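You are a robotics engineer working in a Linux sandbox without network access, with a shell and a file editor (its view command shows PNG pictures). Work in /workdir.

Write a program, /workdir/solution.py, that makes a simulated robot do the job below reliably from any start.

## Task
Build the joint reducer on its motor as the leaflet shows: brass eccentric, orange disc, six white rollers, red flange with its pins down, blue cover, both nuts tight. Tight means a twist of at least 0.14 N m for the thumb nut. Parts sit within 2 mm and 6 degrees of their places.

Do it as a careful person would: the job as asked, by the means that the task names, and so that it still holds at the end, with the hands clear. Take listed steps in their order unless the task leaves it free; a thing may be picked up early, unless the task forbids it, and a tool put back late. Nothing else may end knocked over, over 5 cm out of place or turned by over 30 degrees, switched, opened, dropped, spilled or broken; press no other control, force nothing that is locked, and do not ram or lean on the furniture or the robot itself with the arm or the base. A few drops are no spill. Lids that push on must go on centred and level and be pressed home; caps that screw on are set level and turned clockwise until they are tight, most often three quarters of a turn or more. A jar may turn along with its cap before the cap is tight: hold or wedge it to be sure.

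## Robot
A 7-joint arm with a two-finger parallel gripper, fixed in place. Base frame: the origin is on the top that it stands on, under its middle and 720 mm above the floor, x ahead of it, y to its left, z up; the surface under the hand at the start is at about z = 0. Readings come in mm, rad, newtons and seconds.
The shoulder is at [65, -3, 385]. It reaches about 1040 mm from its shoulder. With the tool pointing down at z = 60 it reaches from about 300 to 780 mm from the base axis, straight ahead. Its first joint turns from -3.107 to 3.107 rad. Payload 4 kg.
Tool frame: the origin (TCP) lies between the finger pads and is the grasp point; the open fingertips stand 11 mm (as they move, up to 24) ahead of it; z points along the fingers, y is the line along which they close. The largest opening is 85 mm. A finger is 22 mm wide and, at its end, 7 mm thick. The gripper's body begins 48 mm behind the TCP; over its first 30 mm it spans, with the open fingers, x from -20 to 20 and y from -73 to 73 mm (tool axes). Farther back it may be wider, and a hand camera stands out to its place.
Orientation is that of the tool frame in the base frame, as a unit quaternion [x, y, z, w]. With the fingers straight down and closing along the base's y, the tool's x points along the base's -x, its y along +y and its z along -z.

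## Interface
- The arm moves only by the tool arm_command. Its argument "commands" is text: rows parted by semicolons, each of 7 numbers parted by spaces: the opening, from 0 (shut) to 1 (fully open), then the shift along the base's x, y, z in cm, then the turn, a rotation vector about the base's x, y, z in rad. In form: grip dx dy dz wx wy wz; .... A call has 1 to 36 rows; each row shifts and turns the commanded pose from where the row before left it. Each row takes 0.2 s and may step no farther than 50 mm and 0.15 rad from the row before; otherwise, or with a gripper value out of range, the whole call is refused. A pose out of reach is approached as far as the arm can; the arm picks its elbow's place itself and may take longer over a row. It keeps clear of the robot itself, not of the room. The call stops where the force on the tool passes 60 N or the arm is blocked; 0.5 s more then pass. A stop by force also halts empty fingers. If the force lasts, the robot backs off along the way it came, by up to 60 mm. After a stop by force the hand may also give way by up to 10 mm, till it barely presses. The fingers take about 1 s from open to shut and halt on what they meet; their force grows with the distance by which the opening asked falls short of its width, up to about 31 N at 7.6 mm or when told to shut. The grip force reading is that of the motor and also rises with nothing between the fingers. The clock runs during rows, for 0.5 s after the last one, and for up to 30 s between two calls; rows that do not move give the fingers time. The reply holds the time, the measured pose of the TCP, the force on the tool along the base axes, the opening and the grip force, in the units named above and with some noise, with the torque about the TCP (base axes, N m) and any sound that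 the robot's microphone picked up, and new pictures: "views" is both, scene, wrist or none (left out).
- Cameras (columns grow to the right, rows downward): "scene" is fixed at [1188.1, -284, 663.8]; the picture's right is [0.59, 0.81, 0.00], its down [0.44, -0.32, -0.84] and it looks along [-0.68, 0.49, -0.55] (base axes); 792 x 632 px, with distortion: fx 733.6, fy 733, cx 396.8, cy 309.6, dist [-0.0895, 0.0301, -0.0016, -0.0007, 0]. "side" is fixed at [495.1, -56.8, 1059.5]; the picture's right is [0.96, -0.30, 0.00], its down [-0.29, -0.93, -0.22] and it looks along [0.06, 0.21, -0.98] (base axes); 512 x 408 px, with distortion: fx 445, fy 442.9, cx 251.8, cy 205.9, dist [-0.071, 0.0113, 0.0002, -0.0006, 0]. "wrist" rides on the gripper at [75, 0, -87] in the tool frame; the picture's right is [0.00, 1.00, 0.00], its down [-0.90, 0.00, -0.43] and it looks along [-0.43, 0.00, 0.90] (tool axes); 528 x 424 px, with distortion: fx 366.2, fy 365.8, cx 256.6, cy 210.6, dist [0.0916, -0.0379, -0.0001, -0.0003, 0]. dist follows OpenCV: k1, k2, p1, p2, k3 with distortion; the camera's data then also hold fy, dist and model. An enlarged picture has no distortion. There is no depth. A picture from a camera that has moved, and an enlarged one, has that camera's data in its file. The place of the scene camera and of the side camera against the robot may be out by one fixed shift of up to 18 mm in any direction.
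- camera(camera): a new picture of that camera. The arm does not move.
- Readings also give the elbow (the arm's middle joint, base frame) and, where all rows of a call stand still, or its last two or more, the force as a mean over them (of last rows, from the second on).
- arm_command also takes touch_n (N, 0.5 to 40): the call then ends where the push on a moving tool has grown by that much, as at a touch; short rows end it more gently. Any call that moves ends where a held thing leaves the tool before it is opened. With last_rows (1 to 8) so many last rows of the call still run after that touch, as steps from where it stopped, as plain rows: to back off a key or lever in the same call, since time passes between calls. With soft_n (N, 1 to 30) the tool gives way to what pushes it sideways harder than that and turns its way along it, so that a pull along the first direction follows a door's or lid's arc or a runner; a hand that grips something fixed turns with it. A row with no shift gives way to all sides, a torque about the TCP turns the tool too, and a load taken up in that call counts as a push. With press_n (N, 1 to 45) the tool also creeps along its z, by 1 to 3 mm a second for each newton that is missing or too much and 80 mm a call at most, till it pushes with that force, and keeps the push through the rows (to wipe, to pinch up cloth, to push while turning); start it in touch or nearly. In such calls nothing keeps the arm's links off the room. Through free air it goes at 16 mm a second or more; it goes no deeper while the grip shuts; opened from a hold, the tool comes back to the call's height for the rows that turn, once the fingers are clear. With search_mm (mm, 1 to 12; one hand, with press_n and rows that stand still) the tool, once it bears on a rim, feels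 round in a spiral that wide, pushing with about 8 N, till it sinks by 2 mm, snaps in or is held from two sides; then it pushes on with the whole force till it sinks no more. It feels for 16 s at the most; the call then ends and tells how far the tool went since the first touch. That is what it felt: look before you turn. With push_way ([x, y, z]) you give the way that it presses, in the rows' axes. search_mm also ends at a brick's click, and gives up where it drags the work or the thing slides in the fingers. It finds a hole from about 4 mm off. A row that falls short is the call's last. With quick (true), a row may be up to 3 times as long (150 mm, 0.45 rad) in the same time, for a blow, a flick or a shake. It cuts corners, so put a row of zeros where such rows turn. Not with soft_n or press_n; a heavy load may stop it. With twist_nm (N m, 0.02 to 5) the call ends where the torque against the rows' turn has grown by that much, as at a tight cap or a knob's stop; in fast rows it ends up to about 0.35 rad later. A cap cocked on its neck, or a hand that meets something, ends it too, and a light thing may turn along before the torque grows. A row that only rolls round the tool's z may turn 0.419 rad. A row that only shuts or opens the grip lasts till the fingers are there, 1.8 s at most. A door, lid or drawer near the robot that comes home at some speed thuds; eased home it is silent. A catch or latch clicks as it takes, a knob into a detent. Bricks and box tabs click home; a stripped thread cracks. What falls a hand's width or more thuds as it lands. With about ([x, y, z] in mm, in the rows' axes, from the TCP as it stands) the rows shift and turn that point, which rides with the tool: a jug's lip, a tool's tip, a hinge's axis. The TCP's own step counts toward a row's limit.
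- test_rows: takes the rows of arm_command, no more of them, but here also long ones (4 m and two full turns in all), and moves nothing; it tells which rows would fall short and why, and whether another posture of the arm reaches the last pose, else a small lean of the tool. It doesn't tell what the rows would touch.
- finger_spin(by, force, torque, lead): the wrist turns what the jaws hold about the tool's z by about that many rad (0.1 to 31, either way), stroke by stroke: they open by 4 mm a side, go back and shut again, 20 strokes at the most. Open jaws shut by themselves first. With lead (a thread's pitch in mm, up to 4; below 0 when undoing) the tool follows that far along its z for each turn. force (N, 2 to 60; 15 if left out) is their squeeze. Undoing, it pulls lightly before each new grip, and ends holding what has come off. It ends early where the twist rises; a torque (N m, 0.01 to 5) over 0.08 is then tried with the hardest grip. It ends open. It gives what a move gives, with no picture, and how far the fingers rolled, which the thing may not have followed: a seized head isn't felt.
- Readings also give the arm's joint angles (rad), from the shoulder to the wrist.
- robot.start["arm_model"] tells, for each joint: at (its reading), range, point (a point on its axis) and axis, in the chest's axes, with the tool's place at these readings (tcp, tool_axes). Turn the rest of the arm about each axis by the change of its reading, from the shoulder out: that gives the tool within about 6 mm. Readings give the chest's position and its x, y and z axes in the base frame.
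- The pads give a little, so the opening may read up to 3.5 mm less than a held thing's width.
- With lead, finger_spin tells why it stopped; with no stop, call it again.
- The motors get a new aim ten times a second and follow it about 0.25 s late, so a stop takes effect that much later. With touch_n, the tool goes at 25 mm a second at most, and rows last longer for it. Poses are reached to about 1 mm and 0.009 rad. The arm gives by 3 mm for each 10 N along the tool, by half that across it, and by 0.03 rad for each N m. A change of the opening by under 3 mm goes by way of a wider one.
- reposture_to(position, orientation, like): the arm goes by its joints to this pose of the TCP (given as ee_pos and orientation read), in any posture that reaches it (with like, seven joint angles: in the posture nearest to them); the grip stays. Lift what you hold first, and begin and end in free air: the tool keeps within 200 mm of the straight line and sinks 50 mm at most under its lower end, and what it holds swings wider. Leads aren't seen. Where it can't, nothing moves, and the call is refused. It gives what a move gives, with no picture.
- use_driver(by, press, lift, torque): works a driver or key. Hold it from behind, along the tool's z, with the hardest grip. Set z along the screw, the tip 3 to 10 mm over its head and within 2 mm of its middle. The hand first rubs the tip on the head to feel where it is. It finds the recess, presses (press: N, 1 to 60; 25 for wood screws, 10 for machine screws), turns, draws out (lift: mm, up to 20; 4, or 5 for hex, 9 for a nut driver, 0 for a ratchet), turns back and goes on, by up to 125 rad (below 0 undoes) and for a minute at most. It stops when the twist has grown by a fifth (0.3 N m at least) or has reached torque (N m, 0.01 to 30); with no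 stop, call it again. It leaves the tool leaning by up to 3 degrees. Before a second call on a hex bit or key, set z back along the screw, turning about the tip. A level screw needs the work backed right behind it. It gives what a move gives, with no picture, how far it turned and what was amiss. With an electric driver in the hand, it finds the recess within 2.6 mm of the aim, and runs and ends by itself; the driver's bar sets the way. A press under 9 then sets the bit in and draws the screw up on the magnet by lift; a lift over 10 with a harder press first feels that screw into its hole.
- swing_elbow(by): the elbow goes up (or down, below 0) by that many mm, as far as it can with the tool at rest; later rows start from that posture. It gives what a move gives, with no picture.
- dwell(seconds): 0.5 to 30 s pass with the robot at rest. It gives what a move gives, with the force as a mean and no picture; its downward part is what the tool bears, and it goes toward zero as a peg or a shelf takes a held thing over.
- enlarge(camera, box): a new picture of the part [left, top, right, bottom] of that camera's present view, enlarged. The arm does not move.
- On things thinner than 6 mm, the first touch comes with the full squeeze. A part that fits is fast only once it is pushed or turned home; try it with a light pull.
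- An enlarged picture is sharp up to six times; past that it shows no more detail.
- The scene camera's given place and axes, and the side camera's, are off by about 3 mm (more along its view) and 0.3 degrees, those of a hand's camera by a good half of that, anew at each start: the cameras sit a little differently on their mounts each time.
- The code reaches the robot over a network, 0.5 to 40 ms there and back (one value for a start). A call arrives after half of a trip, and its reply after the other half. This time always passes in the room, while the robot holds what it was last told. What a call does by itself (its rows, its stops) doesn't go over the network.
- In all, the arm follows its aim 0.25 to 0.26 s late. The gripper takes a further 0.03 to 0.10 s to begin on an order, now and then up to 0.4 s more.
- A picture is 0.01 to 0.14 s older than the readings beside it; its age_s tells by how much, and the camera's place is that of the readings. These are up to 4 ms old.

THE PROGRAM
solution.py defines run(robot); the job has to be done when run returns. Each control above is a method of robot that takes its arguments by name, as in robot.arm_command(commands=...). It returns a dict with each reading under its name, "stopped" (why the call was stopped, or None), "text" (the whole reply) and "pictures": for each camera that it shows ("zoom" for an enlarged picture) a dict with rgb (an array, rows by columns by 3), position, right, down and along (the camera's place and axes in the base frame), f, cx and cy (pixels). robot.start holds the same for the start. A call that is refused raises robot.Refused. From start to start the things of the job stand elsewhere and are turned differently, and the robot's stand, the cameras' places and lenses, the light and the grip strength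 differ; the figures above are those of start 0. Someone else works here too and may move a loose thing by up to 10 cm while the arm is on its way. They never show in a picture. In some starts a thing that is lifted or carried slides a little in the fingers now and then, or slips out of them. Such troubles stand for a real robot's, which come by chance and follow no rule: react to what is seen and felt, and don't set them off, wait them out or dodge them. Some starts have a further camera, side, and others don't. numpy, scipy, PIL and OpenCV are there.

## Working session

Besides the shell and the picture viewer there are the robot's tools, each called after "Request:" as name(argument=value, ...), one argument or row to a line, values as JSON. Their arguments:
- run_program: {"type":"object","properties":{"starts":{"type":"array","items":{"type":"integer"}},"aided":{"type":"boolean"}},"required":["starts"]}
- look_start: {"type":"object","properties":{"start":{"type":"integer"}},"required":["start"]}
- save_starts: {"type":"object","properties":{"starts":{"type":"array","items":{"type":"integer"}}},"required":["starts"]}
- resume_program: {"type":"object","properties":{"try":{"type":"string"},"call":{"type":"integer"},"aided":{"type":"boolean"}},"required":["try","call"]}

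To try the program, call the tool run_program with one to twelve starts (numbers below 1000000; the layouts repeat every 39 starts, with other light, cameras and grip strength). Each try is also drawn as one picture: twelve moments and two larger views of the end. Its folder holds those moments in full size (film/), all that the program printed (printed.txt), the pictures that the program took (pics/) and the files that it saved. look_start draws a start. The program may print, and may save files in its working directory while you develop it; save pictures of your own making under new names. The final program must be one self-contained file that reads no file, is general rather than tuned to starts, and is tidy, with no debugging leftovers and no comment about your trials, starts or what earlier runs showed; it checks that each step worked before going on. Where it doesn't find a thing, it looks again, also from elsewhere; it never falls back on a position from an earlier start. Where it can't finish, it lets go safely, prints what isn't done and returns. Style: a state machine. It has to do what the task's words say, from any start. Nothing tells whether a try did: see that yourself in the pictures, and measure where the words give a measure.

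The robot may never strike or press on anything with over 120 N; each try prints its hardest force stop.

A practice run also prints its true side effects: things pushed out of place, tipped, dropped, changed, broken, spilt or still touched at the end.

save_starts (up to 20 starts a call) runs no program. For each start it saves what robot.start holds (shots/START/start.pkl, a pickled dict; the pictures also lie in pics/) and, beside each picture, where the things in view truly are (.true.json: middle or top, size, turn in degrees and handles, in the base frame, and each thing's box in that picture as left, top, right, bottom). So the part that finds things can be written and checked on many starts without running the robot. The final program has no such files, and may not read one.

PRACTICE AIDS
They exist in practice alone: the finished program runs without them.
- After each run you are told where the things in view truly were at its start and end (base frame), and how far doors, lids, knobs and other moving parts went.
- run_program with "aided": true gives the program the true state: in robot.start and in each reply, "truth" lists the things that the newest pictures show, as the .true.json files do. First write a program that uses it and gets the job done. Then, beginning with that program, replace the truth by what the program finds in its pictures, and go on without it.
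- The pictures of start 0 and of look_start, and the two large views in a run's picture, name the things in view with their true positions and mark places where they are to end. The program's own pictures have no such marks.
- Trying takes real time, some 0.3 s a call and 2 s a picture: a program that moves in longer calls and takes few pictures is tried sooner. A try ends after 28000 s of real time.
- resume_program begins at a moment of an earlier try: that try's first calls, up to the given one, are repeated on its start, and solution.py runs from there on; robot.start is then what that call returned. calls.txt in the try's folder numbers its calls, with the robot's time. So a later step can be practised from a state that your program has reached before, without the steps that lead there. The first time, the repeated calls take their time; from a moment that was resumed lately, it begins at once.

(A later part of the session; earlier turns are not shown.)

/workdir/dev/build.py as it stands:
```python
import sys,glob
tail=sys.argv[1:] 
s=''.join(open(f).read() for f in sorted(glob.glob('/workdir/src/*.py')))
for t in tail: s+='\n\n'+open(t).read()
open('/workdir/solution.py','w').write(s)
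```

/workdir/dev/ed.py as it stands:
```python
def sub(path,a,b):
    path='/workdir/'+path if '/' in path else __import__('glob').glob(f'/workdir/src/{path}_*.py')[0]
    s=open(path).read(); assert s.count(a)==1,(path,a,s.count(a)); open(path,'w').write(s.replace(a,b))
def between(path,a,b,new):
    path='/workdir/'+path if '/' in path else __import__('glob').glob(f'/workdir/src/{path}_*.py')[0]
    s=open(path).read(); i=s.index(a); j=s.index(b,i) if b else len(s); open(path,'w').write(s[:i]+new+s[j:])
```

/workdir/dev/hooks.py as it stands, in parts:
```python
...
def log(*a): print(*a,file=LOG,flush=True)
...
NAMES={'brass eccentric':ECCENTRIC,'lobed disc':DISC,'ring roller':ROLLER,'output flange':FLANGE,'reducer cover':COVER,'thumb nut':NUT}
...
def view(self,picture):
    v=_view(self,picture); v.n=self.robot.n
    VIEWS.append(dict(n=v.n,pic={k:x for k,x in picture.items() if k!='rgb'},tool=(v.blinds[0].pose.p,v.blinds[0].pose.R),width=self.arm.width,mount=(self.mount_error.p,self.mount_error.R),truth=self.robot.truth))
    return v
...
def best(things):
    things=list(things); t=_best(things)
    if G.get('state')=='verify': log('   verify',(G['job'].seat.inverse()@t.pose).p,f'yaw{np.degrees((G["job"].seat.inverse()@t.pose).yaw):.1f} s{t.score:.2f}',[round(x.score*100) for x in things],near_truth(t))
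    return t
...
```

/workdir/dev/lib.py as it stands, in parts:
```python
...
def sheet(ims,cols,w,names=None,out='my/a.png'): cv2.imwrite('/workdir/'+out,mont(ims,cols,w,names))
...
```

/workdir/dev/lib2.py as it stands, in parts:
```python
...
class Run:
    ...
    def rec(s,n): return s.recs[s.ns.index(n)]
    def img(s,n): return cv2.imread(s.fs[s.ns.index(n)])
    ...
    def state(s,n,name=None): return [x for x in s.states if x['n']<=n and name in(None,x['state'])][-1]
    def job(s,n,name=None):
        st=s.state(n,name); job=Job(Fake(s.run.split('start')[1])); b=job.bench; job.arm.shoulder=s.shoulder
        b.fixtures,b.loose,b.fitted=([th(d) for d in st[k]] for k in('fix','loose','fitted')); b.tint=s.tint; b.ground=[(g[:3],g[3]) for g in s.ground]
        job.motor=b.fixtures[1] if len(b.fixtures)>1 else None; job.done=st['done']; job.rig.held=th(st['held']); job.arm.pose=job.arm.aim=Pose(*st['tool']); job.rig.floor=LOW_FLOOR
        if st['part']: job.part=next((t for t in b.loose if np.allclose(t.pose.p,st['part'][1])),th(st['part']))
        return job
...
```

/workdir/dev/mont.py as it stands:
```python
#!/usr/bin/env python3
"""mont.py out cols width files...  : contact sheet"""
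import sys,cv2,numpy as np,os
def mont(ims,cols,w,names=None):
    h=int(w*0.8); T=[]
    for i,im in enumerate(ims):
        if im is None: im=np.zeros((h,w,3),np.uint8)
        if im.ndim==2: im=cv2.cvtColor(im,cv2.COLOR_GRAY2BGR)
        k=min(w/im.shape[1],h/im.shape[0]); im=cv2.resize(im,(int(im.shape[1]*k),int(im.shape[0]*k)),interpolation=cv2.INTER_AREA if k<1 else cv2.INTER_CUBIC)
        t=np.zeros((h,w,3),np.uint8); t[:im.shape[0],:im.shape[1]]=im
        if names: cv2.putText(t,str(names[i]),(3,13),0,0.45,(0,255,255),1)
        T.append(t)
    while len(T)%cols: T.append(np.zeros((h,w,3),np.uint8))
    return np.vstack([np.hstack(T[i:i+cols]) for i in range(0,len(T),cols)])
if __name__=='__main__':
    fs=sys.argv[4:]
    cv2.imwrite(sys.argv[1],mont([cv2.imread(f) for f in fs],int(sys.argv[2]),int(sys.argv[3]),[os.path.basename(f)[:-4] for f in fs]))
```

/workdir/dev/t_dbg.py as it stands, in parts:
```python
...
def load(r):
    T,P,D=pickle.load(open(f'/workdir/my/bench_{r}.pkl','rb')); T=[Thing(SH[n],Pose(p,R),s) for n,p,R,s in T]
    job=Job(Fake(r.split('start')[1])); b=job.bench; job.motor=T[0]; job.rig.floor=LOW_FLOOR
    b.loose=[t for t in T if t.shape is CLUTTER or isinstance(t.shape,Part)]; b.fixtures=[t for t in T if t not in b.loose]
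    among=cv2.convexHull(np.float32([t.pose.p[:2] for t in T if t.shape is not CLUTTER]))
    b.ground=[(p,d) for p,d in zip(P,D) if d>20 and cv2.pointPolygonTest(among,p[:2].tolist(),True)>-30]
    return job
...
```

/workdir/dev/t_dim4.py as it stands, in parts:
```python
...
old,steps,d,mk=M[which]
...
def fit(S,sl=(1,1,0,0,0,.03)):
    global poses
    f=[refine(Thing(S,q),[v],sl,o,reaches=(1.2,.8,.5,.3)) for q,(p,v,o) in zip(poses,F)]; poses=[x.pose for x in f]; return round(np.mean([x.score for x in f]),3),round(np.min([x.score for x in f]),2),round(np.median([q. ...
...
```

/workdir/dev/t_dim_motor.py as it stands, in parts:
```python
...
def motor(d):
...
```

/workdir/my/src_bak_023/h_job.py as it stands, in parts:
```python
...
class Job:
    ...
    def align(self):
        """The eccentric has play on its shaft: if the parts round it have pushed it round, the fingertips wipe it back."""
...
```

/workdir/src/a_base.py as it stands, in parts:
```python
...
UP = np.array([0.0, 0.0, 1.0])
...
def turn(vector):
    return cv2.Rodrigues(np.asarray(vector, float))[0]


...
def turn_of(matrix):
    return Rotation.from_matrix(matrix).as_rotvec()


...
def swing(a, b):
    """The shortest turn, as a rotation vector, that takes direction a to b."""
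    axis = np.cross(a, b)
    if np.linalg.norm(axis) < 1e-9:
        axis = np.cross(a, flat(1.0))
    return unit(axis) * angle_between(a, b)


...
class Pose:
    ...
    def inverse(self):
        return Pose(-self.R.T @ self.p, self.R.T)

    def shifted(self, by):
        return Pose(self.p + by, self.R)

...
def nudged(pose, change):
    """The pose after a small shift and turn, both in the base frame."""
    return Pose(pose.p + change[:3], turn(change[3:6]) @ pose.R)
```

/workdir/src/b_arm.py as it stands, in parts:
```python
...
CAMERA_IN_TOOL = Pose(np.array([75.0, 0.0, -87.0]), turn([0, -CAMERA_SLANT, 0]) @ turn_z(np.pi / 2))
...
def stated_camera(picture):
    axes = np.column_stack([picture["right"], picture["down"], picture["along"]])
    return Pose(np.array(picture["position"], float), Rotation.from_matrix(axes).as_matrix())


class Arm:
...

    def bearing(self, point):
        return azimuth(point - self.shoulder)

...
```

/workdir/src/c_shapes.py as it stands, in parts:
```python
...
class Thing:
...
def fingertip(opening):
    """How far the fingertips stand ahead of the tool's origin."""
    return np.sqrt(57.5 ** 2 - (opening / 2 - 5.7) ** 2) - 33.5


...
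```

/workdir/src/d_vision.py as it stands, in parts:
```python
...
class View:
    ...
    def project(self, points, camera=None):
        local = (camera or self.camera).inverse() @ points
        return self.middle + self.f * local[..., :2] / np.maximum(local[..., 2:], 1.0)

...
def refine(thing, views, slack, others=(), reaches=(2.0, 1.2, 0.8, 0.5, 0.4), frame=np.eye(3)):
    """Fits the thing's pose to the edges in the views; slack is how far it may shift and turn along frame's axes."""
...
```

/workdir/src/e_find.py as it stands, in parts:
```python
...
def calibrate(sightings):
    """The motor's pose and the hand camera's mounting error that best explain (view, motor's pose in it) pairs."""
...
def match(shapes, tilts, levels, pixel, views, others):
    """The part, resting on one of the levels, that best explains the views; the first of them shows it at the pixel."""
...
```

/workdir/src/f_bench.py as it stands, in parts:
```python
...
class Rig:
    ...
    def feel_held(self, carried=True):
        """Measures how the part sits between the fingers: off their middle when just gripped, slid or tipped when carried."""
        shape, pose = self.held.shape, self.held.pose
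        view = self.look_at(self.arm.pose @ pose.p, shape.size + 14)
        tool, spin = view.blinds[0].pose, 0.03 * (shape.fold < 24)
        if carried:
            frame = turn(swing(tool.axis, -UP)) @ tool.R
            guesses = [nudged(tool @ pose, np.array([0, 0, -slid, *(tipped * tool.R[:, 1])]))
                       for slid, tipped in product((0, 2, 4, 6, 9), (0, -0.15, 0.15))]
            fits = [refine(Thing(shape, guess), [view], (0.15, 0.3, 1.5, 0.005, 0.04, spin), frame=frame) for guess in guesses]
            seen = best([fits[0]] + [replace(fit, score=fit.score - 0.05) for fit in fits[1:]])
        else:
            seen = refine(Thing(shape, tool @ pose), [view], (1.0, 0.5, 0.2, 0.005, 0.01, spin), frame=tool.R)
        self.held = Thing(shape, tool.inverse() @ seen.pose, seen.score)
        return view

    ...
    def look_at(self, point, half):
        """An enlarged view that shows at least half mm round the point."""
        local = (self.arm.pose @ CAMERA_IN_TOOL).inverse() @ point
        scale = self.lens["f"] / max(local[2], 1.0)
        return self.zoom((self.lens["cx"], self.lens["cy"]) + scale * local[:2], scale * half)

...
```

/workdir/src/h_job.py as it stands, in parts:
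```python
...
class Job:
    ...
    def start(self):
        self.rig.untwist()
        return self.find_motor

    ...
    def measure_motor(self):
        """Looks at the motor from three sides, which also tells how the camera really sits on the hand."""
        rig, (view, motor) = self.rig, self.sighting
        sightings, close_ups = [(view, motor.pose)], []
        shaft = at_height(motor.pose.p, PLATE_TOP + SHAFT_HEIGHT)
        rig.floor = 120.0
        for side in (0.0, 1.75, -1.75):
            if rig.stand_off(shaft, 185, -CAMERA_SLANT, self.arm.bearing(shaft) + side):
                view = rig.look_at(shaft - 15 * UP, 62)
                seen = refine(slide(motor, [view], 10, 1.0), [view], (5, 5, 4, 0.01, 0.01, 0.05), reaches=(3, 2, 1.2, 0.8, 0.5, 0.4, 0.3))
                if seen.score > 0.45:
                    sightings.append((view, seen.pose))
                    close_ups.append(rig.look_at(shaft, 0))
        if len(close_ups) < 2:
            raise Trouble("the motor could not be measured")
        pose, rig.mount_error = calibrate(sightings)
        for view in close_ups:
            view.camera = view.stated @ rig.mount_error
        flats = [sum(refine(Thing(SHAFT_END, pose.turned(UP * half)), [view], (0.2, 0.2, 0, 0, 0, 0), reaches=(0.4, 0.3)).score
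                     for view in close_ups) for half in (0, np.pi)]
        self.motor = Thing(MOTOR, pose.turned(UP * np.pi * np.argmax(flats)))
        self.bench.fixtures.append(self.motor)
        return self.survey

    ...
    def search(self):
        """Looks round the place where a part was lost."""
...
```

View /workdir/my/a.png

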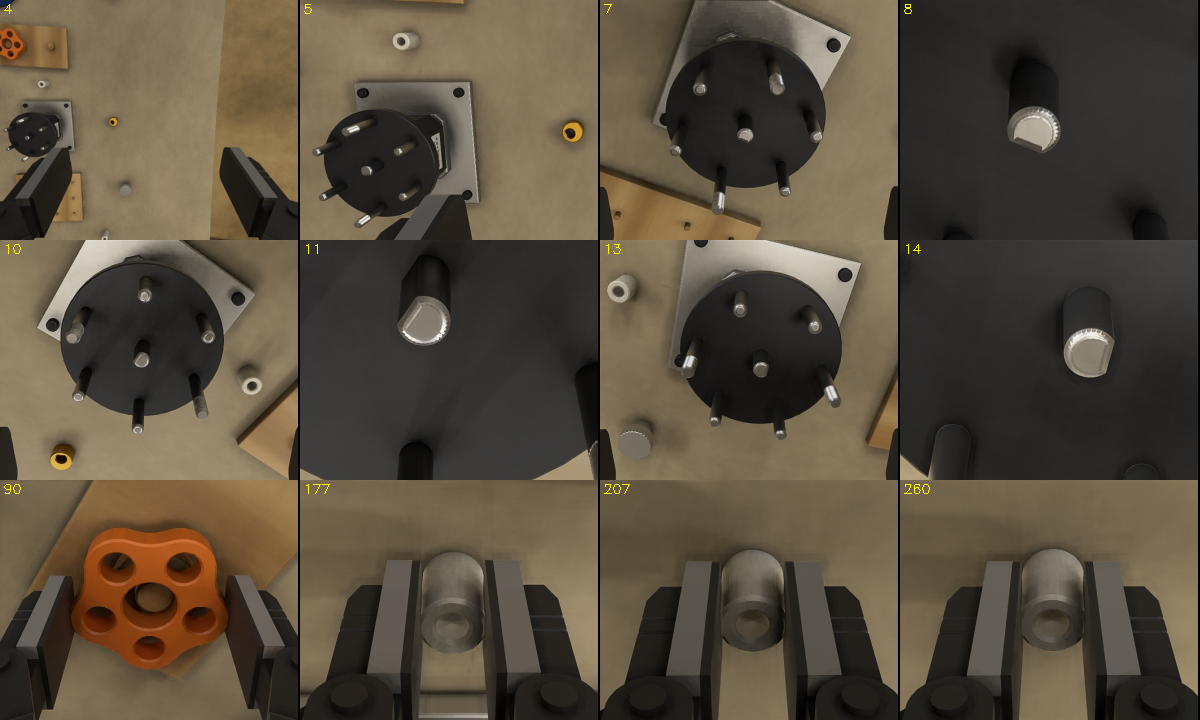

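```bash
cd /workdir/dev; export OMP_NUM_THREADS=1 OPENBLAS_NUM_THREADS=1; cat > t_bias.py <<'E'
from lib2 import *
import sys
np.set_printoptions(precision=2,suppress=True,linewidth=200)
for run in sorted(os.listdir('/workdir/runs')):
    if run[:3] in sys.argv[1:]:
        R=Run(run); T={t[0]:t for t in pickle.load(open(f'/workdir/runs/{run}/trace.pkl','rb'))}
        A=[];b=[];c=[]
        for r in R.recs:
            t=T.get(r['n']-1)
            if t:
                Rr=Rotation.from_quat(t[2]).as_matrix()
                A.append(np.hstack([np.eye(3),Rr])); b.append(r['tool'][0]-t[1]); c.append(np.degrees(turn_of(r['tool'][1]@Rr.T)))
        A=np.vstack(A); b=np.concatenate(b); c=np.concatenate(c)
        x=optimize.least_squares(lambda x:A@x-b,np.zeros(6),loss='soft_l1',f_scale=0.2).x; y=optimize.least_squares(lambda x:A@x-c,np.zeros(6),loss='soft_l1',f_scale=0.05).x
        print(run[-3:],'base',x[:3],'tool',x[3:],'res %.2f'%np.median(abs(A@x-b)),'| rot',y[:3],y[3:])
E
python3 t_bias.py 043 046
```

```text
449 base [ 0.37 -1.24 -0.02] tool [ 0.05 -0.05 -0.35] res 0.11 | rot [-0.04  0.03 -0.04] [-0.   -0.    0.01]
450 base [-0.49  1.17 -0.17] tool [ 0.03  0.03 -0.44] res 0.10 | rot [-0.03 -0.01  0.02] [-0.   -0.01  0.02]
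451 base [ 0.79  0.31 -0.03] tool [ 0.05 -0.04 -0.33] res 0.12 | rot [ 0.03  0.06 -0.02] [ 0.  0. -0.]
452 base [0.24 0.96 0.03] tool [ 0.06 -0.03 -0.23] res 0.11 | rot [ 0.01 -0.07 -0.05] [ 0.   -0.01  0.  ]
453 base [ 1.26 -0.32  0.05] tool [ 0.04  0.05 -0.25] res 0.11 | rot [ 0.04 -0.02  0.03] [-0.01 -0.01  0.  ]
454 base [-0.85  0.6  -0.1 ] tool [ 0.07  0.06 -0.36] res 0.11 | rot [ 0.01 -0.06  0.03] [ 0.   -0.01 -0.01]
455 base [-0.97 -0.91 -0.01] tool [ 0.09  0.07 -0.27] res 0.10 | rot [-0.02 -0.03  0.05] [-0.01 -0.    0.01]
456 base [ 1.09 -0.77 -0.14] tool [ 0.05 -0.06 -0.43] res 0.13 | rot [-0.04 -0.01 -0.11] [-0.01 -0.01 -0.05]
469 base [-0.84 -0.62 -0.09] tool [ 1.41 -0.05  0.29] res 0.11 | rot [-0.05 -0.01 -0.05] [-0.01 -0.01 -0.01]
```

```bash
cd /workdir; cd dev; export OMP_NUM_THREADS=1 OPENBLAS_NUM_THREADS=1; python3 t_bias.py 029 030 031 032 033 034 036 037 038 039 040 041 042 2>&1 | python3 -c "
import sys,re,numpy as np
n=0
for l in sys.stdin:
    m=re.search(r'tool \[(.*?)\]',l)
    if not m: print(l[:100]); continue
    n+=1; t=np.array(m[1].split(),float)
    if np.abs(t-(0,0,-0.33)).max()>0.3: print(l.strip())
print(n)"; python3 - <<'E'
from lib import *
import json
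np.set_printoptions(precision=2,suppress=True,linewidth=200)
out=[]
for f in glob.glob('/workdir/shots/*/start.pkl'):
    s=pickle.load(open(f,'rb')); t=stated_camera(s['pictures']['wrist'])@CAMERA_IN_TOOL.inverse(); d=t.p-s['ee_pos']
    out.append((round(np.hypot(*d[:2]),2),round(d[2],2),f.split('/')[3]))
out.sort(); print(len(out),out[:3],out[-6:]); print(sorted(out,key=lambda o:abs(o[1]))[-4:])
print([k for k in s if k!='pictures'],[k for k in s['pictures']['wrist']]); print(s['text'][:900]); print(s['arm_model']['tcp'],s['ee_pos'],s['chest position'],d)
E
```

```text
432 base [ 0.22 -0.72 -0.06] tool [ 0.33  0.01 -0.24] res 0.10 | rot [ 0.05  0.01 -0.01] [-0.    0.   -0.02]
68
99 [(np.float64(0.5), np.float64(0.21), '5032'), (np.float64(0.54), np.float64(0.39), '32'), (np.float64(0.6), np.float64(-0.1), '5013')] [(np.float64(1.49), np.float64(0.07), '5025'), (np.float64(1.51), np.float64(0.16), '5011'), (np.float64(1.53), np.float64(0.19), '49'), (np.float64(1.59), np.float64(0.19), '5018'), (np.float64(1.64), np.float64(0.21), '7'), (np.float64(1.65), np.float64(0.26), '5020')]
[(np.float64(1.32), np.float64(0.6), '51'), (np.float64(0.92), np.float64(0.61), '50'), (np.float64(1.14), np.float64(0.68), '5005'), (np.float64(1.06), np.float64(0.69), '46')]
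['stopped', 'text', 'clock', 'ee_pos', 'orientation', 'force', 'ft_torque', 'gripper_width', 'gripper_force', 'joint angles', 'elbow', 'chest position', 'chest axes', 'arm_model'] ['position', 'right', 'down', 'along', 'f', 'cx', 'cy', 'fy', 'dist', 'model', 'age_s', 'rgb']
clock: 0.0
ee_pos: [452.7, 81.9, 394.5]
orientation: [0.0, 1.0, 0.0, 0.0]
force: [0.5, -0.5, 0.4]
ft_torque: [0.01, 0.03, 0.0]
gripper_width: 85.2
gripper_force: 0.1
joint angles: [-0.337, 0.319, -0.728, 1.602, 0.218, 1.304, 2.719]
elbow: [175.6, -47.1, 787.0]
chest position: [-0.0, -0.2, 384.7]
chest axes: [[1.0, 0.0, 0.0], [0.0, 1.0, 0.0], [0.0, 0.0, 1.0]]
[452.5, 81.7, 9.7] [452.7, 81.9, 394.5] [-0.0, -0.2, 384.7] [-0.22 -1.07  0.19]
```

Request:
save_starts(
  starts=[469,430],
)

```text
shots/469: start.pkl, pics/000_scene.true.json, pics/000_wrist.true.json, pics/000_side.true.json
shots/430: start.pkl, pics/000_scene.true.json, pics/000_wrist.true.json, pics/000_side.true.json
```

```bash
cd /workdir/dev; export OMP_NUM_THREADS=1 OPENBLAS_NUM_THREADS=1; grep -n "CAMERA_IN_TOOL\|\.bias" ../src/*.py | cut -c1-150; grep -n -A16 "^def hand_shape" ../src/c_shapes.py; cat > t_bias2.py <<'E'
from lib2 import *
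np.set_printoptions(precision=2,suppress=True,linewidth=200)
errs=[]
for run in sorted(os.listdir('/workdir/runs')):
    if run[:3] in('037','038','039','040','041','042','043','046'):
        R=Run(run); T={t[0]:t for t in pickle.load(open(f'/workdir/runs/{run}/trace.pkl','rb'))}
        a=[s['n'] for s in R.states if s['state']=='measure_motor'][-1]; e=[s['n'] for s in R.states if s['state']=='survey'][0]
        A=[];b=[];k=[]
        for r in R.recs:
            t=T.get(r['n']-1)
            if t:
                Rr=Rotation.from_quat(t[2]).as_matrix()
                A.append(np.hstack([np.eye(3),Rr])); b.append(r['tool'][0]-t[1]); k.append(a<r['n']<=e)
        A=np.array(A); b=np.array(b); k=np.array(k)
        x=optimize.least_squares(lambda x:(A@x-b).ravel(),np.zeros(6),loss='soft_l1',f_scale=0.2).x
        y=np.linalg.lstsq(np.vstack(A[k][:,:,[0,1,3,4,5]]),b[k].ravel(),rcond=None)[0]
        errs.append([*(y-x[[0,1,3,4,5]]),k.sum()])
errs=np.array(errs); print(len(errs),errs.std(0),abs(errs).max(0),errs[:,5].min(),y)
E
python3 t_bias2.py; python3 - <<'E'
from lib2 import *
np.set_printoptions(precision=2,suppress=True,linewidth=200)
ims=[]
for run in('043_start450','043_start452','040_start432','046_start469'):
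    R=Run(run); n=[int(l.split()[1]) for l in open(f'/workdir/runs/{run}/log.txt') if l.startswith('   held') and ' w1' in l][2]; v=R[n]
    im=R.img(n).copy(); w=R.rec(n)['width']
    for sy in(1,-1):
        for sx in(11,-11):
            for z in (fingertip(w),fingertip(w)-37.5):
                cv2.circle(im,tuple(np.round(v.project(v.blinds[0].pose@np.array([sx,sy*w/2,z]))).astype(int).tolist()),3,(0,0,255),-1)
    ims.append(im[60:420,130:400])
sheet(ims,4,300,['450','452','432','469'])
E
```

```text
../src/b_arm.py:8:CAMERA_IN_TOOL = Pose(np.array([75.0, 0.0, -87.0]), turn([0, -CAMERA_SLANT, 0]) @ turn_z(np.pi / 2))
../src/b_arm.py:32:        self.bias = np.zeros(6)
../src/b_arm.py:34:        true = stated_camera(robot.start["pictures"]["wrist"]) @ CAMERA_IN_TOOL.inverse()
../src/b_arm.py:35:        self.bias = np.concatenate([true.p - self.pose.p, turn_of(true.R @ self.pose.R.T)])
../src/b_arm.py:43:        self.pose = nudged(read, self.bias)
../src/f_bench.py:114:            pose = Pose(target - tool @ (CAMERA_IN_TOOL @ (UP * distance)), tool)
../src/f_bench.py:119:                 and self.bench.clearance(np.linspace(target, pose @ CAMERA_IN_TOOL.p, 40)[4:], without=without) > 3)
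../src/f_bench.py:160:        tool = stated_camera(picture) @ CAMERA_IN_TOOL.inverse()
../src/f_bench.py:176:        local = (self.arm.pose @ CAMERA_IN_TOOL).inverse() @ point
268:def hand_shape(opening):
269-    tip, face = fingertip(opening), opening / 2
270-    finger = [(11, face, face + 7.5, tip - 38, tip), (7, face, face + 13.5, tip - 38, tip - 6.5),
271-              (14, face + 1, face + 18, tip - 50, tip - 38), (14, face + 1, face + 31, tip - 60, tip - 45),
272-              (20, 8, min(74, 58 + face), -90, tip - 60)]
273-    blocks = [Block((-half, min(side * inner, side * outer), back), (half, max(side * inner, side * outer), front))
274-              for half, inner, outer, back, front in finger for side in (-1, 1)]
275-    return Shape("hand", (*blocks, Drum(41, -190, -85), Block((30, -25, -122), (97, 25, -82)), Drum(48, -350, -170),
276-                          Block((30, -50, -175), (77, 50, -138)), Block((-55, -20, -130), (-30, 20, -85))))
277-
278-
279-@lru_cache
280-def hand_points(opening):
281-    """Points on the hand, and the margin that each is to keep: little at the fingertips, more farther up."""
282-    points = np.vstack([solid.surface(4.0 if i < 4 else 8.0 if i < 8 else 17.0 if i < 12 else 26.0)
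283-                        for i, solid in enumerate(hand_shape(opening).solids)])
284-    points = points[hand_shape(opening).distance(points) > -0.5]
53 [0.08 0.1  0.09 0.1  0.12 0.  ] [0.23 0.27 0.21 0.35 0.28 3.  ] 3.0 [-0.84 -0.69  1.45  0.11  0.4 ]
```

View /workdir/my/a.png

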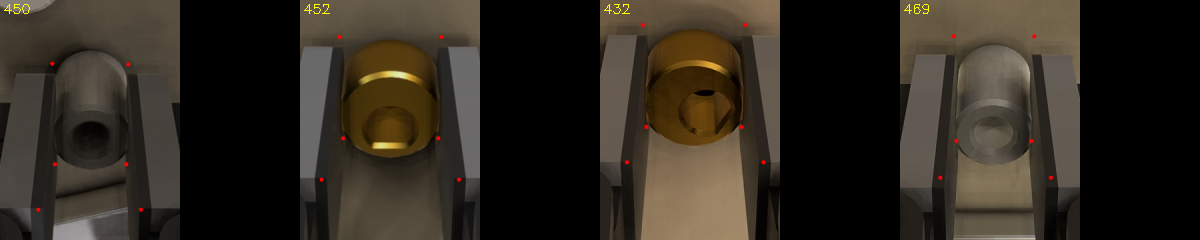

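```bash
cd /workdir/dev; export OMP_NUM_THREADS=1 OPENBLAS_NUM_THREADS=1; python3 - <<'E'
from ed import *
sub('b','''        self.bias = np.zeros(6)
''','''        self.bias, self.camera = np.zeros(6), CAMERA_IN_TOOL
''')
sub('b','["wrist"]) @ CAMERA_IN_TOOL.inverse()','["wrist"]) @ self.camera.inverse()')
sub('b','''    def bearing(self, point):
''','''    def align(self, stands):
        """Tells a bias of the readings from a shift of the camera on the hand, by (tool, camera) poses at different rolls."""
        ways = np.vstack([np.hstack([np.eye(2), tool.R[:2, :2]]) for tool, _ in stands])
        misses = np.concatenate([((camera @ self.camera.inverse()).p - tool.p)[:2] for tool, camera in stands])
        bias, shift = (np.append(offset, 0.0) for offset in np.linalg.lstsq(ways, misses, rcond=0.15)[0].reshape(2, 2))
        self.bias[:3] += bias
        self.pose, self.aim, self.camera = self.pose.shifted(bias), self.aim.shifted(bias), self.camera.shifted(shift)

    def bearing(self, point):
''')
sub('f','tool @ (CAMERA_IN_TOOL @ (UP','tool @ (arm.camera @ (UP')
sub('f','pose @ CAMERA_IN_TOOL.p, 40','pose @ arm.camera.p, 40')
sub('f','stated_camera(picture) @ CAMERA_IN_TOOL.inverse()','stated_camera(picture) @ self.arm.camera.inverse()')
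sub('f','(self.arm.pose @ CAMERA_IN_TOOL).inverse()','(self.arm.pose @ self.arm.camera).inverse()')
between('f','''        if carried:
            frame = turn(''','''        self.held = Thing(shape, tool.inverse() @ seen.pose''','''        if carried:
            frame, slack = turn(swing(tool.axis, -UP)) @ tool.R, (0.15, 0.3, 1.5, 0.005, 0.04, spin)
            moves = [(0, 0, -slid, *(tipped * tool.R[:, 1])) for slid, tipped in product((0, 2, 4, 6, 9), (0, -0.15, 0.15))]
        else:
            frame, slack = tool.R, (1.0, 0.5, 0.2, 0.005, 0.01, spin)
            moves = [(*(off * tool.R[:, 0]), 0, 0, 0) for off in (0, -2.5, 2.5)]
        fits = [refine(Thing(shape, nudged(tool @ pose, np.array(move))), [view], slack, frame=frame) for move in moves]
        seen = best([fits[0]] + [replace(fit, score=fit.score - 0.05) for fit in fits[1:]])
''')
sub('h','''        sightings, close_ups = [(view, motor.pose)], []
''','''        sightings, stands, close_ups = [(view, motor.pose)], [(self.arm.pose, view.stated)], []
''')
sub('h','''                view = rig.look_at(shaft - 15 * UP, 62)
''','''                view = rig.look_at(shaft - 15 * UP, 62)
                stands.append((self.arm.pose, view.stated))
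''')
sub('h','''        pose, rig.mount_error = calibrate(sightings)
''','''        self.arm.align(stands)
        pose, rig.mount_error = calibrate(sightings)
''')
E
cd ..; python3 dev/build.py dev/hooks.py; cd dev; grep -n "feel_held" ../src/*.py; cat > t_feel.py <<'E'
from lib2 import *
import re
np.set_printoptions(precision=2,suppress=True,linewidth=200)
tot=0; errs=[]
for run in sorted(os.listdir('/workdir/runs')):
    if run[:3] not in('040','041','042','043','046'): continue
    R=Run(run); T={t[0]:t for t in pickle.load(open(f'/workdir/runs/{run}/trace.pkl','rb'))}
    e=[s['n'] for s in R.states if s['state']=='survey'][0]; arm=R.job(e).arm
    pairs=[(Pose(np.array(T[r['n']-1][1]),Rotation.from_quat(T[r['n']-1][2]).as_matrix()),stated_camera(r['pic']),r['n']) for r in R.recs if r['n']-1 in T]
    arm.bias[:]=0; arm.align([p[:2] for p in pairs if p[2]<=e][-4:])
    errs.append(np.median([np.hypot(*((c@arm.camera.inverse()).p-t.p-arm.bias[:3])[:2]) for t,c,n in pairs]))
    seen=set(); out=[]
    for l in open(f'/workdir/runs/{run}/log.txt'):
        m=re.match(r'   held (\d+) \[(.*?)\] d \[(.*?)\].* s([-\d.]+) w',l)
        if not m: continue
        n=int(m[1]); st=R.state(n-1)
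        if st['state']!='pick' or n>520: continue
        j=R.job(n-1); v=R[n]; tool=v.blinds[0].pose; old=np.array(m[2].split(),float); p=old-np.array(m[3].split(),float)
        j.rig.held=Thing(j.part.shape,Pose(p,tool.R.T@j.part.pose.R)); j.rig.look_at=lambda *a:v; j.rig.feel_held(carried=False); h=j.rig.held; tot+=1
        if np.linalg.norm(h.pose.p-old)>0.5:
            tr=[tool.inverse()@np.array(t['centre']) for t in v.truth if NAMES.get(t['name']) is h.shape]
            out.append(f"{h.shape.name[:3]} x{old[0]:.1f}>{h.pose.p[0]:.1f} s{m[4]}>{h.score:.2f}"+(f" true{min(tr,key=np.linalg.norm)[0]:.1f}" if tr else ''))
    if out: print(run,'; '.join(out)[:330])
print(tot,np.array(errs))
E
python3 t_feel.py
```

```text
../src/f_bench.py:143:    def feel_held(self, carried=True):
../src/h_job.py:257:        rig.feel_held(carried=False)
../src/h_job.py:272:        rig.feel_held()
../src/h_job.py:291:            rig.feel_held()
040_start427 ecc x8.1>7.0 s0.33>0.73 true9.1
041_start436 rol x9.8>10.9 s0.49>0.54 true11.2; rol x-1.4>-2.2 s0.28>0.45 true-3.0; cov x10.2>13.4 s0.27>0.57 true13.7
046_start469 dis x2.6>-0.5 s0.21>0.64 true-0.8; rol x-0.2>-4.3 s0.20>0.50 true-2.6; rol x0.2>-3.6 s0.22>0.48 true-1.7; rol x-1.0>-3.4 s0.23>0.45 true-2.5; rol x-0.6>-3.1 s0.22>0.48 true-1.5; rol x0.3>-3.5 s0.17>0.46 true-1.9; rol x-0.3>-2.8 s0.28>0.41 true-1.0; rol x0.5>-3.4 s0.21>0.49 true-2.1; rol x0.8>-3.2 s0.14>0.48 true-1.6
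521 [0.18 0.19 0.27 0.29 0.22 0.33 0.22 0.26 0.21 0.29 0.28 0.27 0.23 0.24 0.24 0.25 0.19 0.32 0.26 0.22 0.23 0.18 0.25 0.25 0.28 0.25 0.3  0.26 0.21 0.27 0.25 0.25 0.23]
```

Request:
run_program(
  starts=[469,473,474,475,476,477,478,479],
  aided=true,
)

```text
start 469: the program ran to its end; ended at 1009 s after 493 calls; force stops 0; side effects: none; picture: runs/048_start469/film.png
truly, at the start (base frame, mm): brass eccentric middle [536.0, 68.0, 6.0], turned -64.0 degrees; lobed disc middle [686.0, 254.0, 22.0], turned 12.0 degrees; ring roller middle [615.0, 205.0, 10.0], turned -22.0 degrees; ring roller middle [672.0, 365.0, 10.0], turned -139.0 degrees; ring roller middle [262.0, 94.0, 10.0], turned -30.0 degrees; ring roller middle [276.0, 349.0, 10.0], turned 33.0 degrees; ring roller middle [488.0, 384.0, 10.0], turned 146.0 degrees; ring roller middle [527.0, 365.0, 10.0], turned -70.0 degrees; output flange middle [807.0, 55.0, 20.0], turned -132.0 degrees; reducer cover middle [797.0, 274.0, 9.0], turned -69.0 degrees; thumb nut middle [592.0, 313.0, 13.0], turned -88.0 degrees; thumb nut middle [384.0, 44.0, 13.0], turned 82.0 degrees
truly, at the end (base frame, mm): brass eccentric middle [528.0, 205.0, 78.0], turned 0.0 degrees; lobed disc middle [527.0, 204.0, 77.0], turned 72.0 degrees; ring roller middle [492.0, 205.0, 82.0], turned -130.0 degrees; ring roller middle [558.0, 205.0, 82.0], turned -153.0 degrees; ring roller middle [508.0, 234.0, 82.0], turned -45.0 degrees; ring roller middle [541.0, 233.0, 82.0], turned -71.0 degrees; ring roller middle [542.0, 177.0, 82.0], turned 117.0 degrees; ring roller middle [508.0, 177.0, 82.0], turned 171.0 degrees; output flange middle [525.0, 205.0, 95.0], turned 0.0 degrees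; reducer cover middle [525.0, 205.0, 101.0], turned 180.0 degrees; thumb nut middle [492.0, 205.0, 111.0], turned -123.0 degrees; thumb nut middle [558.0, 205.0, 111.0], turned -5.0 degrees; disc holder middle [686.0, 223.0, 11.0], turned -3.0 degrees; peg holder middle [360.0, 215.0, 8.0], turned 0.0 degrees; reducer leaflet middle [608.0, 515.0, 133.0], turned 0.0 degrees
The reducer is built.
calls 493 cpu 66 8:inspect:nge where one was seen

start 473: the program ran to its end; ended at 1076 s after 506 calls; force stops 0; side effects: none; picture: runs/048_start473/film.png
truly, at the start (base frame, mm): brass eccentric middle [508.0, 299.0, 9.0], turned 0.0 degrees; lobed disc middle [855.0, 306.0, 22.0], turned -22.0 degrees; ring roller middle [519.0, 340.0, 10.0], turned -3.0 degrees; ring roller middle [553.0, 216.0, 19.0], turned -95.0 degrees; ring roller middle [560.0, 325.0, 10.0], turned -101.0 degrees; ring roller middle [416.0, 125.0, 10.0], turned -30.0 degrees; ring roller middle [757.0, 142.0, 10.0], turned -142.0 degrees; ring roller middle [594.0, 241.0, 7.0], turned 88.0 degrees; output flange middle [983.0, 155.0, 20.0], turned 81.0 degrees; reducer cover middle [654.0, 349.0, 9.0], turned 60.0 degrees; thumb nut middle [412.0, 293.0, 13.0], turned -114.0 degrees; thumb nut middle [521.0, 84.0, 13.0], turned 66.0 degrees; plug-in relay middle [295.0, 260.0, 17.0], turned 6.0 degrees; power connector middle [345.0, 190.0, 11.0], turned -5.0 degrees; mainboard leaflet middle [145.0, 529.0, 133.0], turned 0.0 degrees; motor connector middle [290.0, 175.0, 11.0], turned 3.0 degrees
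truly, at the end (base frame, mm): brass eccentric middle [677.0, 205.0, 78.0], turned 1.0 degrees; lobed disc middle [676.0, 206.0, 77.0], turned 0.0 degrees; ring roller middle [692.0, 176.0, 82.0], turned -53.0 degrees; ring roller middle [642.0, 205.0, 82.0], turned 174.0 degrees; ring roller middle [692.0, 234.0, 82.0], turned 140.0 degrees; ring roller middle [708.0, 205.0, 82.0], turned -129.0 degrees; ring roller middle [659.0, 176.0, 82.0], turned 22.0 degrees; ring roller middle [659.0, 234.0, 82.0], turned -158.0 degrees; output flange middle [675.0, 205.0, 95.0], turned 72.0 degrees; reducer cover middle [675.0, 205.0, 101.0], turned 61.0 degrees; thumb nut middle [708.0, 205.0, 111.0], turned -174.0 degrees; thumb nut middle [642.0, 205.0, 111.0], turned 40.0 degrees; peg holder middle [522.0, 217.0, 8.0], turned 0.0 degrees; disc holder middle [838.0, 280.0, 11.0], turned -37.0 degrees; reducer leaflet middle [675.0, 529.0, 133.0], turned 0.0 degrees
The reducer is built.
calls 506 cpu 65 1:set_down:ped out of the fingers 11:carry:ped out of the fingers

start 474: the program ran to its end; ended at 1108 s after 530 calls; force stops 0; side effects: none; picture: runs/048_start474/film.png
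truly, at the start (base frame, mm): brass eccentric middle [891.0, 190.0, 6.0], turned -19.0 degrees; lobed disc middle [710.0, 249.0, 22.0], turned 18.0 degrees; ring roller middle [382.0, 282.0, 19.0], turned 5.0 degrees; ring roller middle [596.0, 72.0, 10.0], turned 80.0 degrees; ring roller middle [566.0, 119.0, 10.0], turned -54.0 degrees; ring roller middle [310.0, 131.0, 10.0], turned -43.0 degrees; ring roller middle [527.0, 101.0, 10.0], turned -86.0 degrees; ring roller middle [462.0, 51.0, 10.0], turned -66.0 degrees; output flange middle [704.0, 84.0, 20.0], turned 178.0 degrees; reducer cover middle [850.0, 287.0, 9.0], turned 125.0 degrees; thumb nut middle [521.0, 55.0, 13.0], turned -52.0 degrees; thumb nut middle [453.0, 337.0, 13.0], turned -32.0 degrees; plug-in relay middle [195.0, 260.0, 17.0], turned 6.0 degrees; reducer leaflet middle [535.0, 450.0, 133.0], turned -2.0 degrees; mainboard leaflet middle [45.0, 529.0, 133.0], turned 0.0 degrees; power connector middle [245.0, 190.0, 11.0], turned -5.0 degrees
truly, at the end (base frame, mm): brass eccentric middle [578.0, 205.0, 78.0], turned 1.0 degrees; lobed disc middle [577.0, 204.0, 77.0], turned 72.0 degrees; ring roller middle [592.0, 233.0, 82.0], turned -112.0 degrees; ring roller middle [592.0, 177.0, 82.0], turned 22.0 degrees; ring roller middle [542.0, 205.0, 82.0], turned 141.0 degrees; ring roller middle [558.0, 233.0, 82.0], turned -87.0 degrees; ring roller middle [559.0, 176.0, 82.0], turned -145.0 degrees; ring roller middle [608.0, 205.0, 82.0], turned -48.0 degrees; output flange middle [575.0, 205.0, 95.0], turned 72.0 degrees; reducer cover middle [575.0, 205.0, 101.0], turned -180.0 degrees; thumb nut middle [542.0, 205.0, 111.0], turned -87.0 degrees; thumb nut middle [608.0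, 205.0, 111.0], turned -122.0 degrees; disc holder middle [713.0, 218.0, 11.0], turned 3.0 degrees; reducer leaflet middle [535.0, 450.0, 133.0], turned -2.0 degrees; peg holder middle [407.0, 219.0, 8.0], turned 1.0 degrees
The reducer is built.
calls 530 cpu 83 7:pick:did not get the roller 7:inspect:ler where one was seen

start 475: the program ran to its end; ended at 1080 s after 529 calls; force stops 0; side effects: none; picture: runs/048_start475/film.png
truly, at the start (base frame, mm): brass eccentric middle [532.0, 146.0, 6.0], turned 42.0 degrees; lobed disc middle [644.0, 165.0, 22.0], turned 11.0 degrees; ring roller middle [400.0, 221.0, 10.0], turned 112.0 degrees; ring roller middle [429.0, 428.0, 7.0], turned 3.0 degrees; ring roller middle [245.0, 313.0, 10.0], turned 79.0 degrees; ring roller middle [565.0, 390.0, 10.0], turned 22.0 degrees; ring roller middle [330.0, 160.0, 10.0], turned 158.0 degrees; ring roller middle [517.0, 408.0, 10.0], turned -42.0 degrees; output flange middle [753.0, 114.0, 20.0], turned 156.0 degrees; reducer cover middle [798.0, 325.0, 9.0], turned 110.0 degrees; thumb nut middle [458.0, 200.0, 13.0], turned 14.0 degrees; thumb nut middle [491.0, 365.0, 13.0], turned 159.0 degrees
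truly, at the end (base frame, mm): brass eccentric middle [528.0, 255.0, 78.0], turned -1.0 degrees; lobed disc middle [527.0, 254.0, 77.0], turned 72.0 degrees; ring roller middle [492.0, 255.0, 82.0], turned 22.0 degrees; ring roller middle [509.0, 284.0, 82.0], turned -112.0 degrees; ring roller middle [542.0, 284.0, 82.0], turned -12.0 degrees; ring roller middle [509.0, 226.0, 82.0], turned -83.0 degrees; ring roller middle [558.0, 255.0, 82.0], turned 39.0 degrees; ring roller middle [542.0, 226.0, 82.0], turned -101.0 degrees; output flange middle [525.0, 256.0, 95.0], turned 72.0 degrees; reducer cover middle [525.0, 255.0, 101.0], turned 60.0 degrees; thumb nut middle [492.0, 255.0, 111.0], turned -12.0 degrees; thumb nut middle [558.0, 255.0, 111.0], turned -142.0 degrees; disc holder middle [644.0, 134.0, 11.0], turned -4.0 degrees; peg holder middle [390.0, 339.0, 8.0], turned -7.0 degrees; reducer leaflet middle [489.0, 550.0, 133.0], turned -4.0 degrees
The reducer is built.
calls 529 cpu 81 9:pick: did not get the cover 9:inspect:ver where one was seen

start 476: the program ran to its end; ended at 1052 s after 486 calls; force stops 0; side effects: none; picture: runs/048_start476/film.png
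truly, at the start (base frame, mm): brass eccentric middle [589.0, 207.0, 6.0], turned 177.0 degrees; lobed disc middle [650.0, 353.0, 22.0], turned 44.0 degrees; ring roller middle [335.0, 293.0, 19.0], turned 61.0 degrees; ring roller middle [345.0, 53.0, 10.0], turned -176.0 degrees; ring roller middle [430.0, 230.0, 10.0], turned 37.0 degrees; ring roller middle [552.0, 347.0, 10.0], turned 65.0 degrees; ring roller middle [437.0, 311.0, 10.0], turned 100.0 degrees; ring roller middle [507.0, 426.0, 10.0], turned -157.0 degrees; output flange middle [500.0, 150.0, 20.0], turned 10.0 degrees; reducer cover middle [804.0, 320.0, 9.0], turned 89.0 degrees; thumb nut middle [486.0, 324.0, 13.0], turned 56.0 degrees; thumb nut middle [427.0, 392.0, 13.0], turned -44.0 degrees
truly, at the end (base frame, mm): brass eccentric middle [527.0, 256.0, 78.0], turned 5.0 degrees; lobed disc middle [529.0, 255.0, 77.0], turned 144.0 degrees; ring roller middle [542.0, 284.0, 82.0], turned -44.0 degrees; ring roller middle [509.0, 284.0, 82.0], turned 153.0 degrees; ring roller middle [492.0, 256.0, 82.0], turned -53.0 degrees; ring roller middle [541.0, 227.0, 82.0], turned 170.0 degrees; ring roller middle [509.0, 226.0, 82.0], turned -20.0 degrees; ring roller middle [558.0, 255.0, 82.0], turned -178.0 degrees; output flange middle [525.0, 255.0, 95.0], turned -70.0 degrees; reducer cover middle [526.0, 255.0, 101.0], turned -120.0 degrees; thumb nut middle [492.0, 255.0, 111.0], turned -128.0 degrees; thumb nut middle [558.0, 255.0, 111.0], turned -82.0 degrees; disc holder middle [667.0, 326.0, 11.0], turned 29.0 degrees; peg holder middle [346.0, 259.0, 8.0], turned 0.0 degrees; reducer leaflet middle [603.0, 583.0, 133.0], turned 0.0 degrees
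The reducer is built.
calls 486 cpu 53

start 477: the program ran to its end; ended at 1199 s after 598 calls; force stops 0; side effects: none; picture: runs/048_start477/film.png
truly, at the start (base frame, mm): brass eccentric middle [550.0, -49.0, 6.0], turned 103.0 degrees; lobed disc middle [672.0, -256.0, 22.0], turned -29.0 degrees; ring roller middle [376.0, -256.0, 10.0], turned 148.0 degrees; ring roller middle [572.0, -17.0, 10.0], turned 109.0 degrees; ring roller middle [647.0, -392.0, 10.0], turned 62.0 degrees; ring roller middle [507.0, 58.0, 10.0], turned -119.0 degrees; ring roller middle [425.0, 42.0, 10.0], turned 82.0 degrees; ring roller middle [445.0, -220.0, 10.0], turned 153.0 degrees; output flange middle [572.0, -487.0, 20.0], turned -113.0 degrees; reducer cover middle [881.0, -354.0, 9.0], turned 162.0 degrees; thumb nut middle [450.0, -157.0, 17.0], turned 71.0 degrees; thumb nut middle [619.0, -120.0, 13.0], turned 38.0 degrees
truly, at the end (base frame, mm): brass eccentric middle [553.0, -193.0, 78.0], turned -47.0 degrees; lobed disc middle [552.0, -194.0, 77.0], turned 27.0 degrees; ring roller middle [519.0, -199.0, 82.0], turned -15.0 degrees; ring roller middle [543.0, -223.0, 82.0], turned -10.0 degrees; ring roller middle [583.0, -183.0, 82.0], turned -11.0 degrees; ring roller middle [575.0, -214.0, 82.0], turned 127.0 degrees; ring roller middle [560.0, -159.0, 82.0], turned 37.0 degrees; ring roller middle [528.0, -168.0, 82.0], turned 2.0 degrees; output flange middle [552.0, -191.0, 95.0], turned 99.0 degrees; reducer cover middle [551.0, -192.0, 101.0], turned 135.0 degrees; thumb nut middle [575.0, -214.0, 111.0], turned 164.0 degrees; thumb nut middle [528.0, -168.0, 111.0], turned -58.0 degrees; disc holder middle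 [652.0, -280.0, 11.0], turned -44.0 degrees; reducer leaflet middle [768.0, -13.0, 133.0], turned -47.0 degrees; peg holder middle [442.0, -67.0, 8.0], turned -45.0 degrees
The reducer is built.
calls 598 cpu 84 0:carry:ped out of the fingers 4:pick:did not get the roller 5:carry:ped out of the fingers 5:verify:ler is not on its seat 8:pick:ped out of the fingers 8:pick:the hand met something 10:pick: free way for the hand 11:pick: free way for the hand 11:set_down:ped out of the fingers

start 478: the program ran to its end; ended at 1002 s after 458 calls; force stops 0; side effects: none; picture: runs/048_start478/film.png
truly, at the start (base frame, mm): brass eccentric middle [712.0, 183.0, 9.0], turned 174.0 degrees; lobed disc middle [713.0, 297.0, 22.0], turned 15.0 degrees; ring roller middle [538.0, 135.0, 10.0], turned 70.0 degrees; ring roller middle [505.0, 92.0, 10.0], turned 72.0 degrees; ring roller middle [517.0, 350.0, 10.0], turned 92.0 degrees; ring roller middle [564.0, 172.0, 10.0], turned 64.0 degrees; ring roller middle [629.0, 270.0, 18.0], turned 112.0 degrees; ring roller middle [682.0, 134.0, 10.0], turned 56.0 degrees; output flange middle [764.0, 72.0, 20.0], turned 128.0 degrees; reducer cover middle [846.0, 393.0, 9.0], turned -48.0 degrees; thumb nut middle [539.0, 406.0, 13.0], turned 77.0 degrees; thumb nut middle [575.0, 361.0, 13.0], turned -9.0 degrees; peg holder middle [410.0, 265.0, 8.0], turned 0.0 degrees; power connector middle [245.0, 240.0, 11.0], turned -5.0 degrees; disc holder middle [715.0, 266.0, 11.0], turned 0.0 degrees; motor connector middle [190.0, 225.0, 11.0], turned 3.0 degrees
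truly, at the end (base frame, mm): brass eccentric middle [577.0, 256.0, 78.0], turned 3.0 degrees; lobed disc middle [576.0, 256.0, 77.0], turned 0.0 degrees; ring roller middle [591.0, 227.0, 82.0], turned 87.0 degrees; ring roller middle [558.0, 284.0, 82.0], turned -168.0 degrees; ring roller middle [608.0, 255.0, 82.0], turned 17.0 degrees; ring roller middle [542.0, 255.0, 82.0], turned 19.0 degrees; ring roller middle [558.0, 227.0, 82.0], turned 158.0 degrees; ring roller middle [591.0, 284.0, 82.0], turned 116.0 degrees; output flange middle [575.0, 255.0, 95.0], turned 0.0 degrees; reducer cover middle [575.0, 255.0, 101.0], turned 0.0 degrees; thumb nut middle [608.0, 255.0, 111.0], turned 28.0 degrees; thumb nut middle [542.0, 255.0, 111.0], turned -80.0 degrees; disc holder middle [715.0, 266.0, 11.0], turned 0.0 degrees; peg holder middle [410.0, 265.0, 8.0], turned 0.0 degrees; reducer leaflet middle [523.0, 566.0, 133.0], turned 2.0 degrees
The reducer is built.
calls 458 cpu 57

start 479: the program ran to its end; ended at 1139 s after 580 calls; force stops 0; side effects: none; picture: runs/048_start479/film.png
truly, at the start (base frame, mm): brass eccentric middle [391.0, 496.0, 6.0], turned -22.0 degrees; lobed disc middle [383.0, 694.0, 22.0], turned 62.0 degrees; ring roller middle [279.0, 258.0, 10.0], turned -146.0 degrees; ring roller middle [294.0, 663.0, 10.0], turned 99.0 degrees; ring roller middle [190.0, 583.0, 10.0], turned -45.0 degrees; ring roller middle [284.0, 732.0, 10.0], turned 15.0 degrees; ring roller middle [168.0, 638.0, 10.0], turned -7.0 degrees; ring roller middle [168.0, 501.0, 10.0], turned 137.0 degrees; output flange middle [320.0, 441.0, 20.0], turned 20.0 degrees; reducer cover middle [511.0, 513.0, 9.0],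 turned 60.0 degrees; thumb nut middle [398.0, 425.0, 13.0], turned 149.0 degrees; thumb nut middle [126.0, 363.0, 22.0], turned -23.0 degrees; peg holder middle [112.0, 409.0, 8.0], turned 47.0 degrees; power connector middle [39.0, 308.0, 11.0], turned 40.0 degrees
truly, at the end (base frame, mm): brass eccentric middle [263.0, 553.0, 78.0], turned 46.0 degrees; lobed disc middle [265.0, 553.0, 77.0], turned -170.0 degrees; ring roller middle [229.0, 560.0, 82.0], turned -114.0 degrees; ring roller middle [294.0, 543.0, 82.0], turned 69.0 degrees; ring roller middle [238.0, 528.0, 82.0], turned 166.0 degrees; ring roller middle [253.0, 584.0, 82.0], turned -74.0 degrees; ring roller middle [285.0, 575.0, 82.0], turned -66.0 degrees; ring roller middle [270.0, 519.0, 82.0], turned 62.0 degrees; output flange middle [261.0, 552.0, 95.0], turned -27.0 degrees; reducer cover middle [261.0, 552.0, 101.0], turned 45.0 degrees; thumb nut middle [238.0, 528.0, 111.0], turned -19.0 degrees; thumb nut middle [285.0, 575.0, 111.0], turned -31.0 degrees; disc holder middle [407.0, 674.0, 11.0], turned 47.0 degrees; reducer leaflet middle [87.0, 833.0, 133.0], turned 46.0 degrees; peg holder middle [112.0, 409.0, 8.0], turned 47.0 degrees
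The reducer is built.
calls 580 cpu 73 10:carry:ped out of the fingers
```

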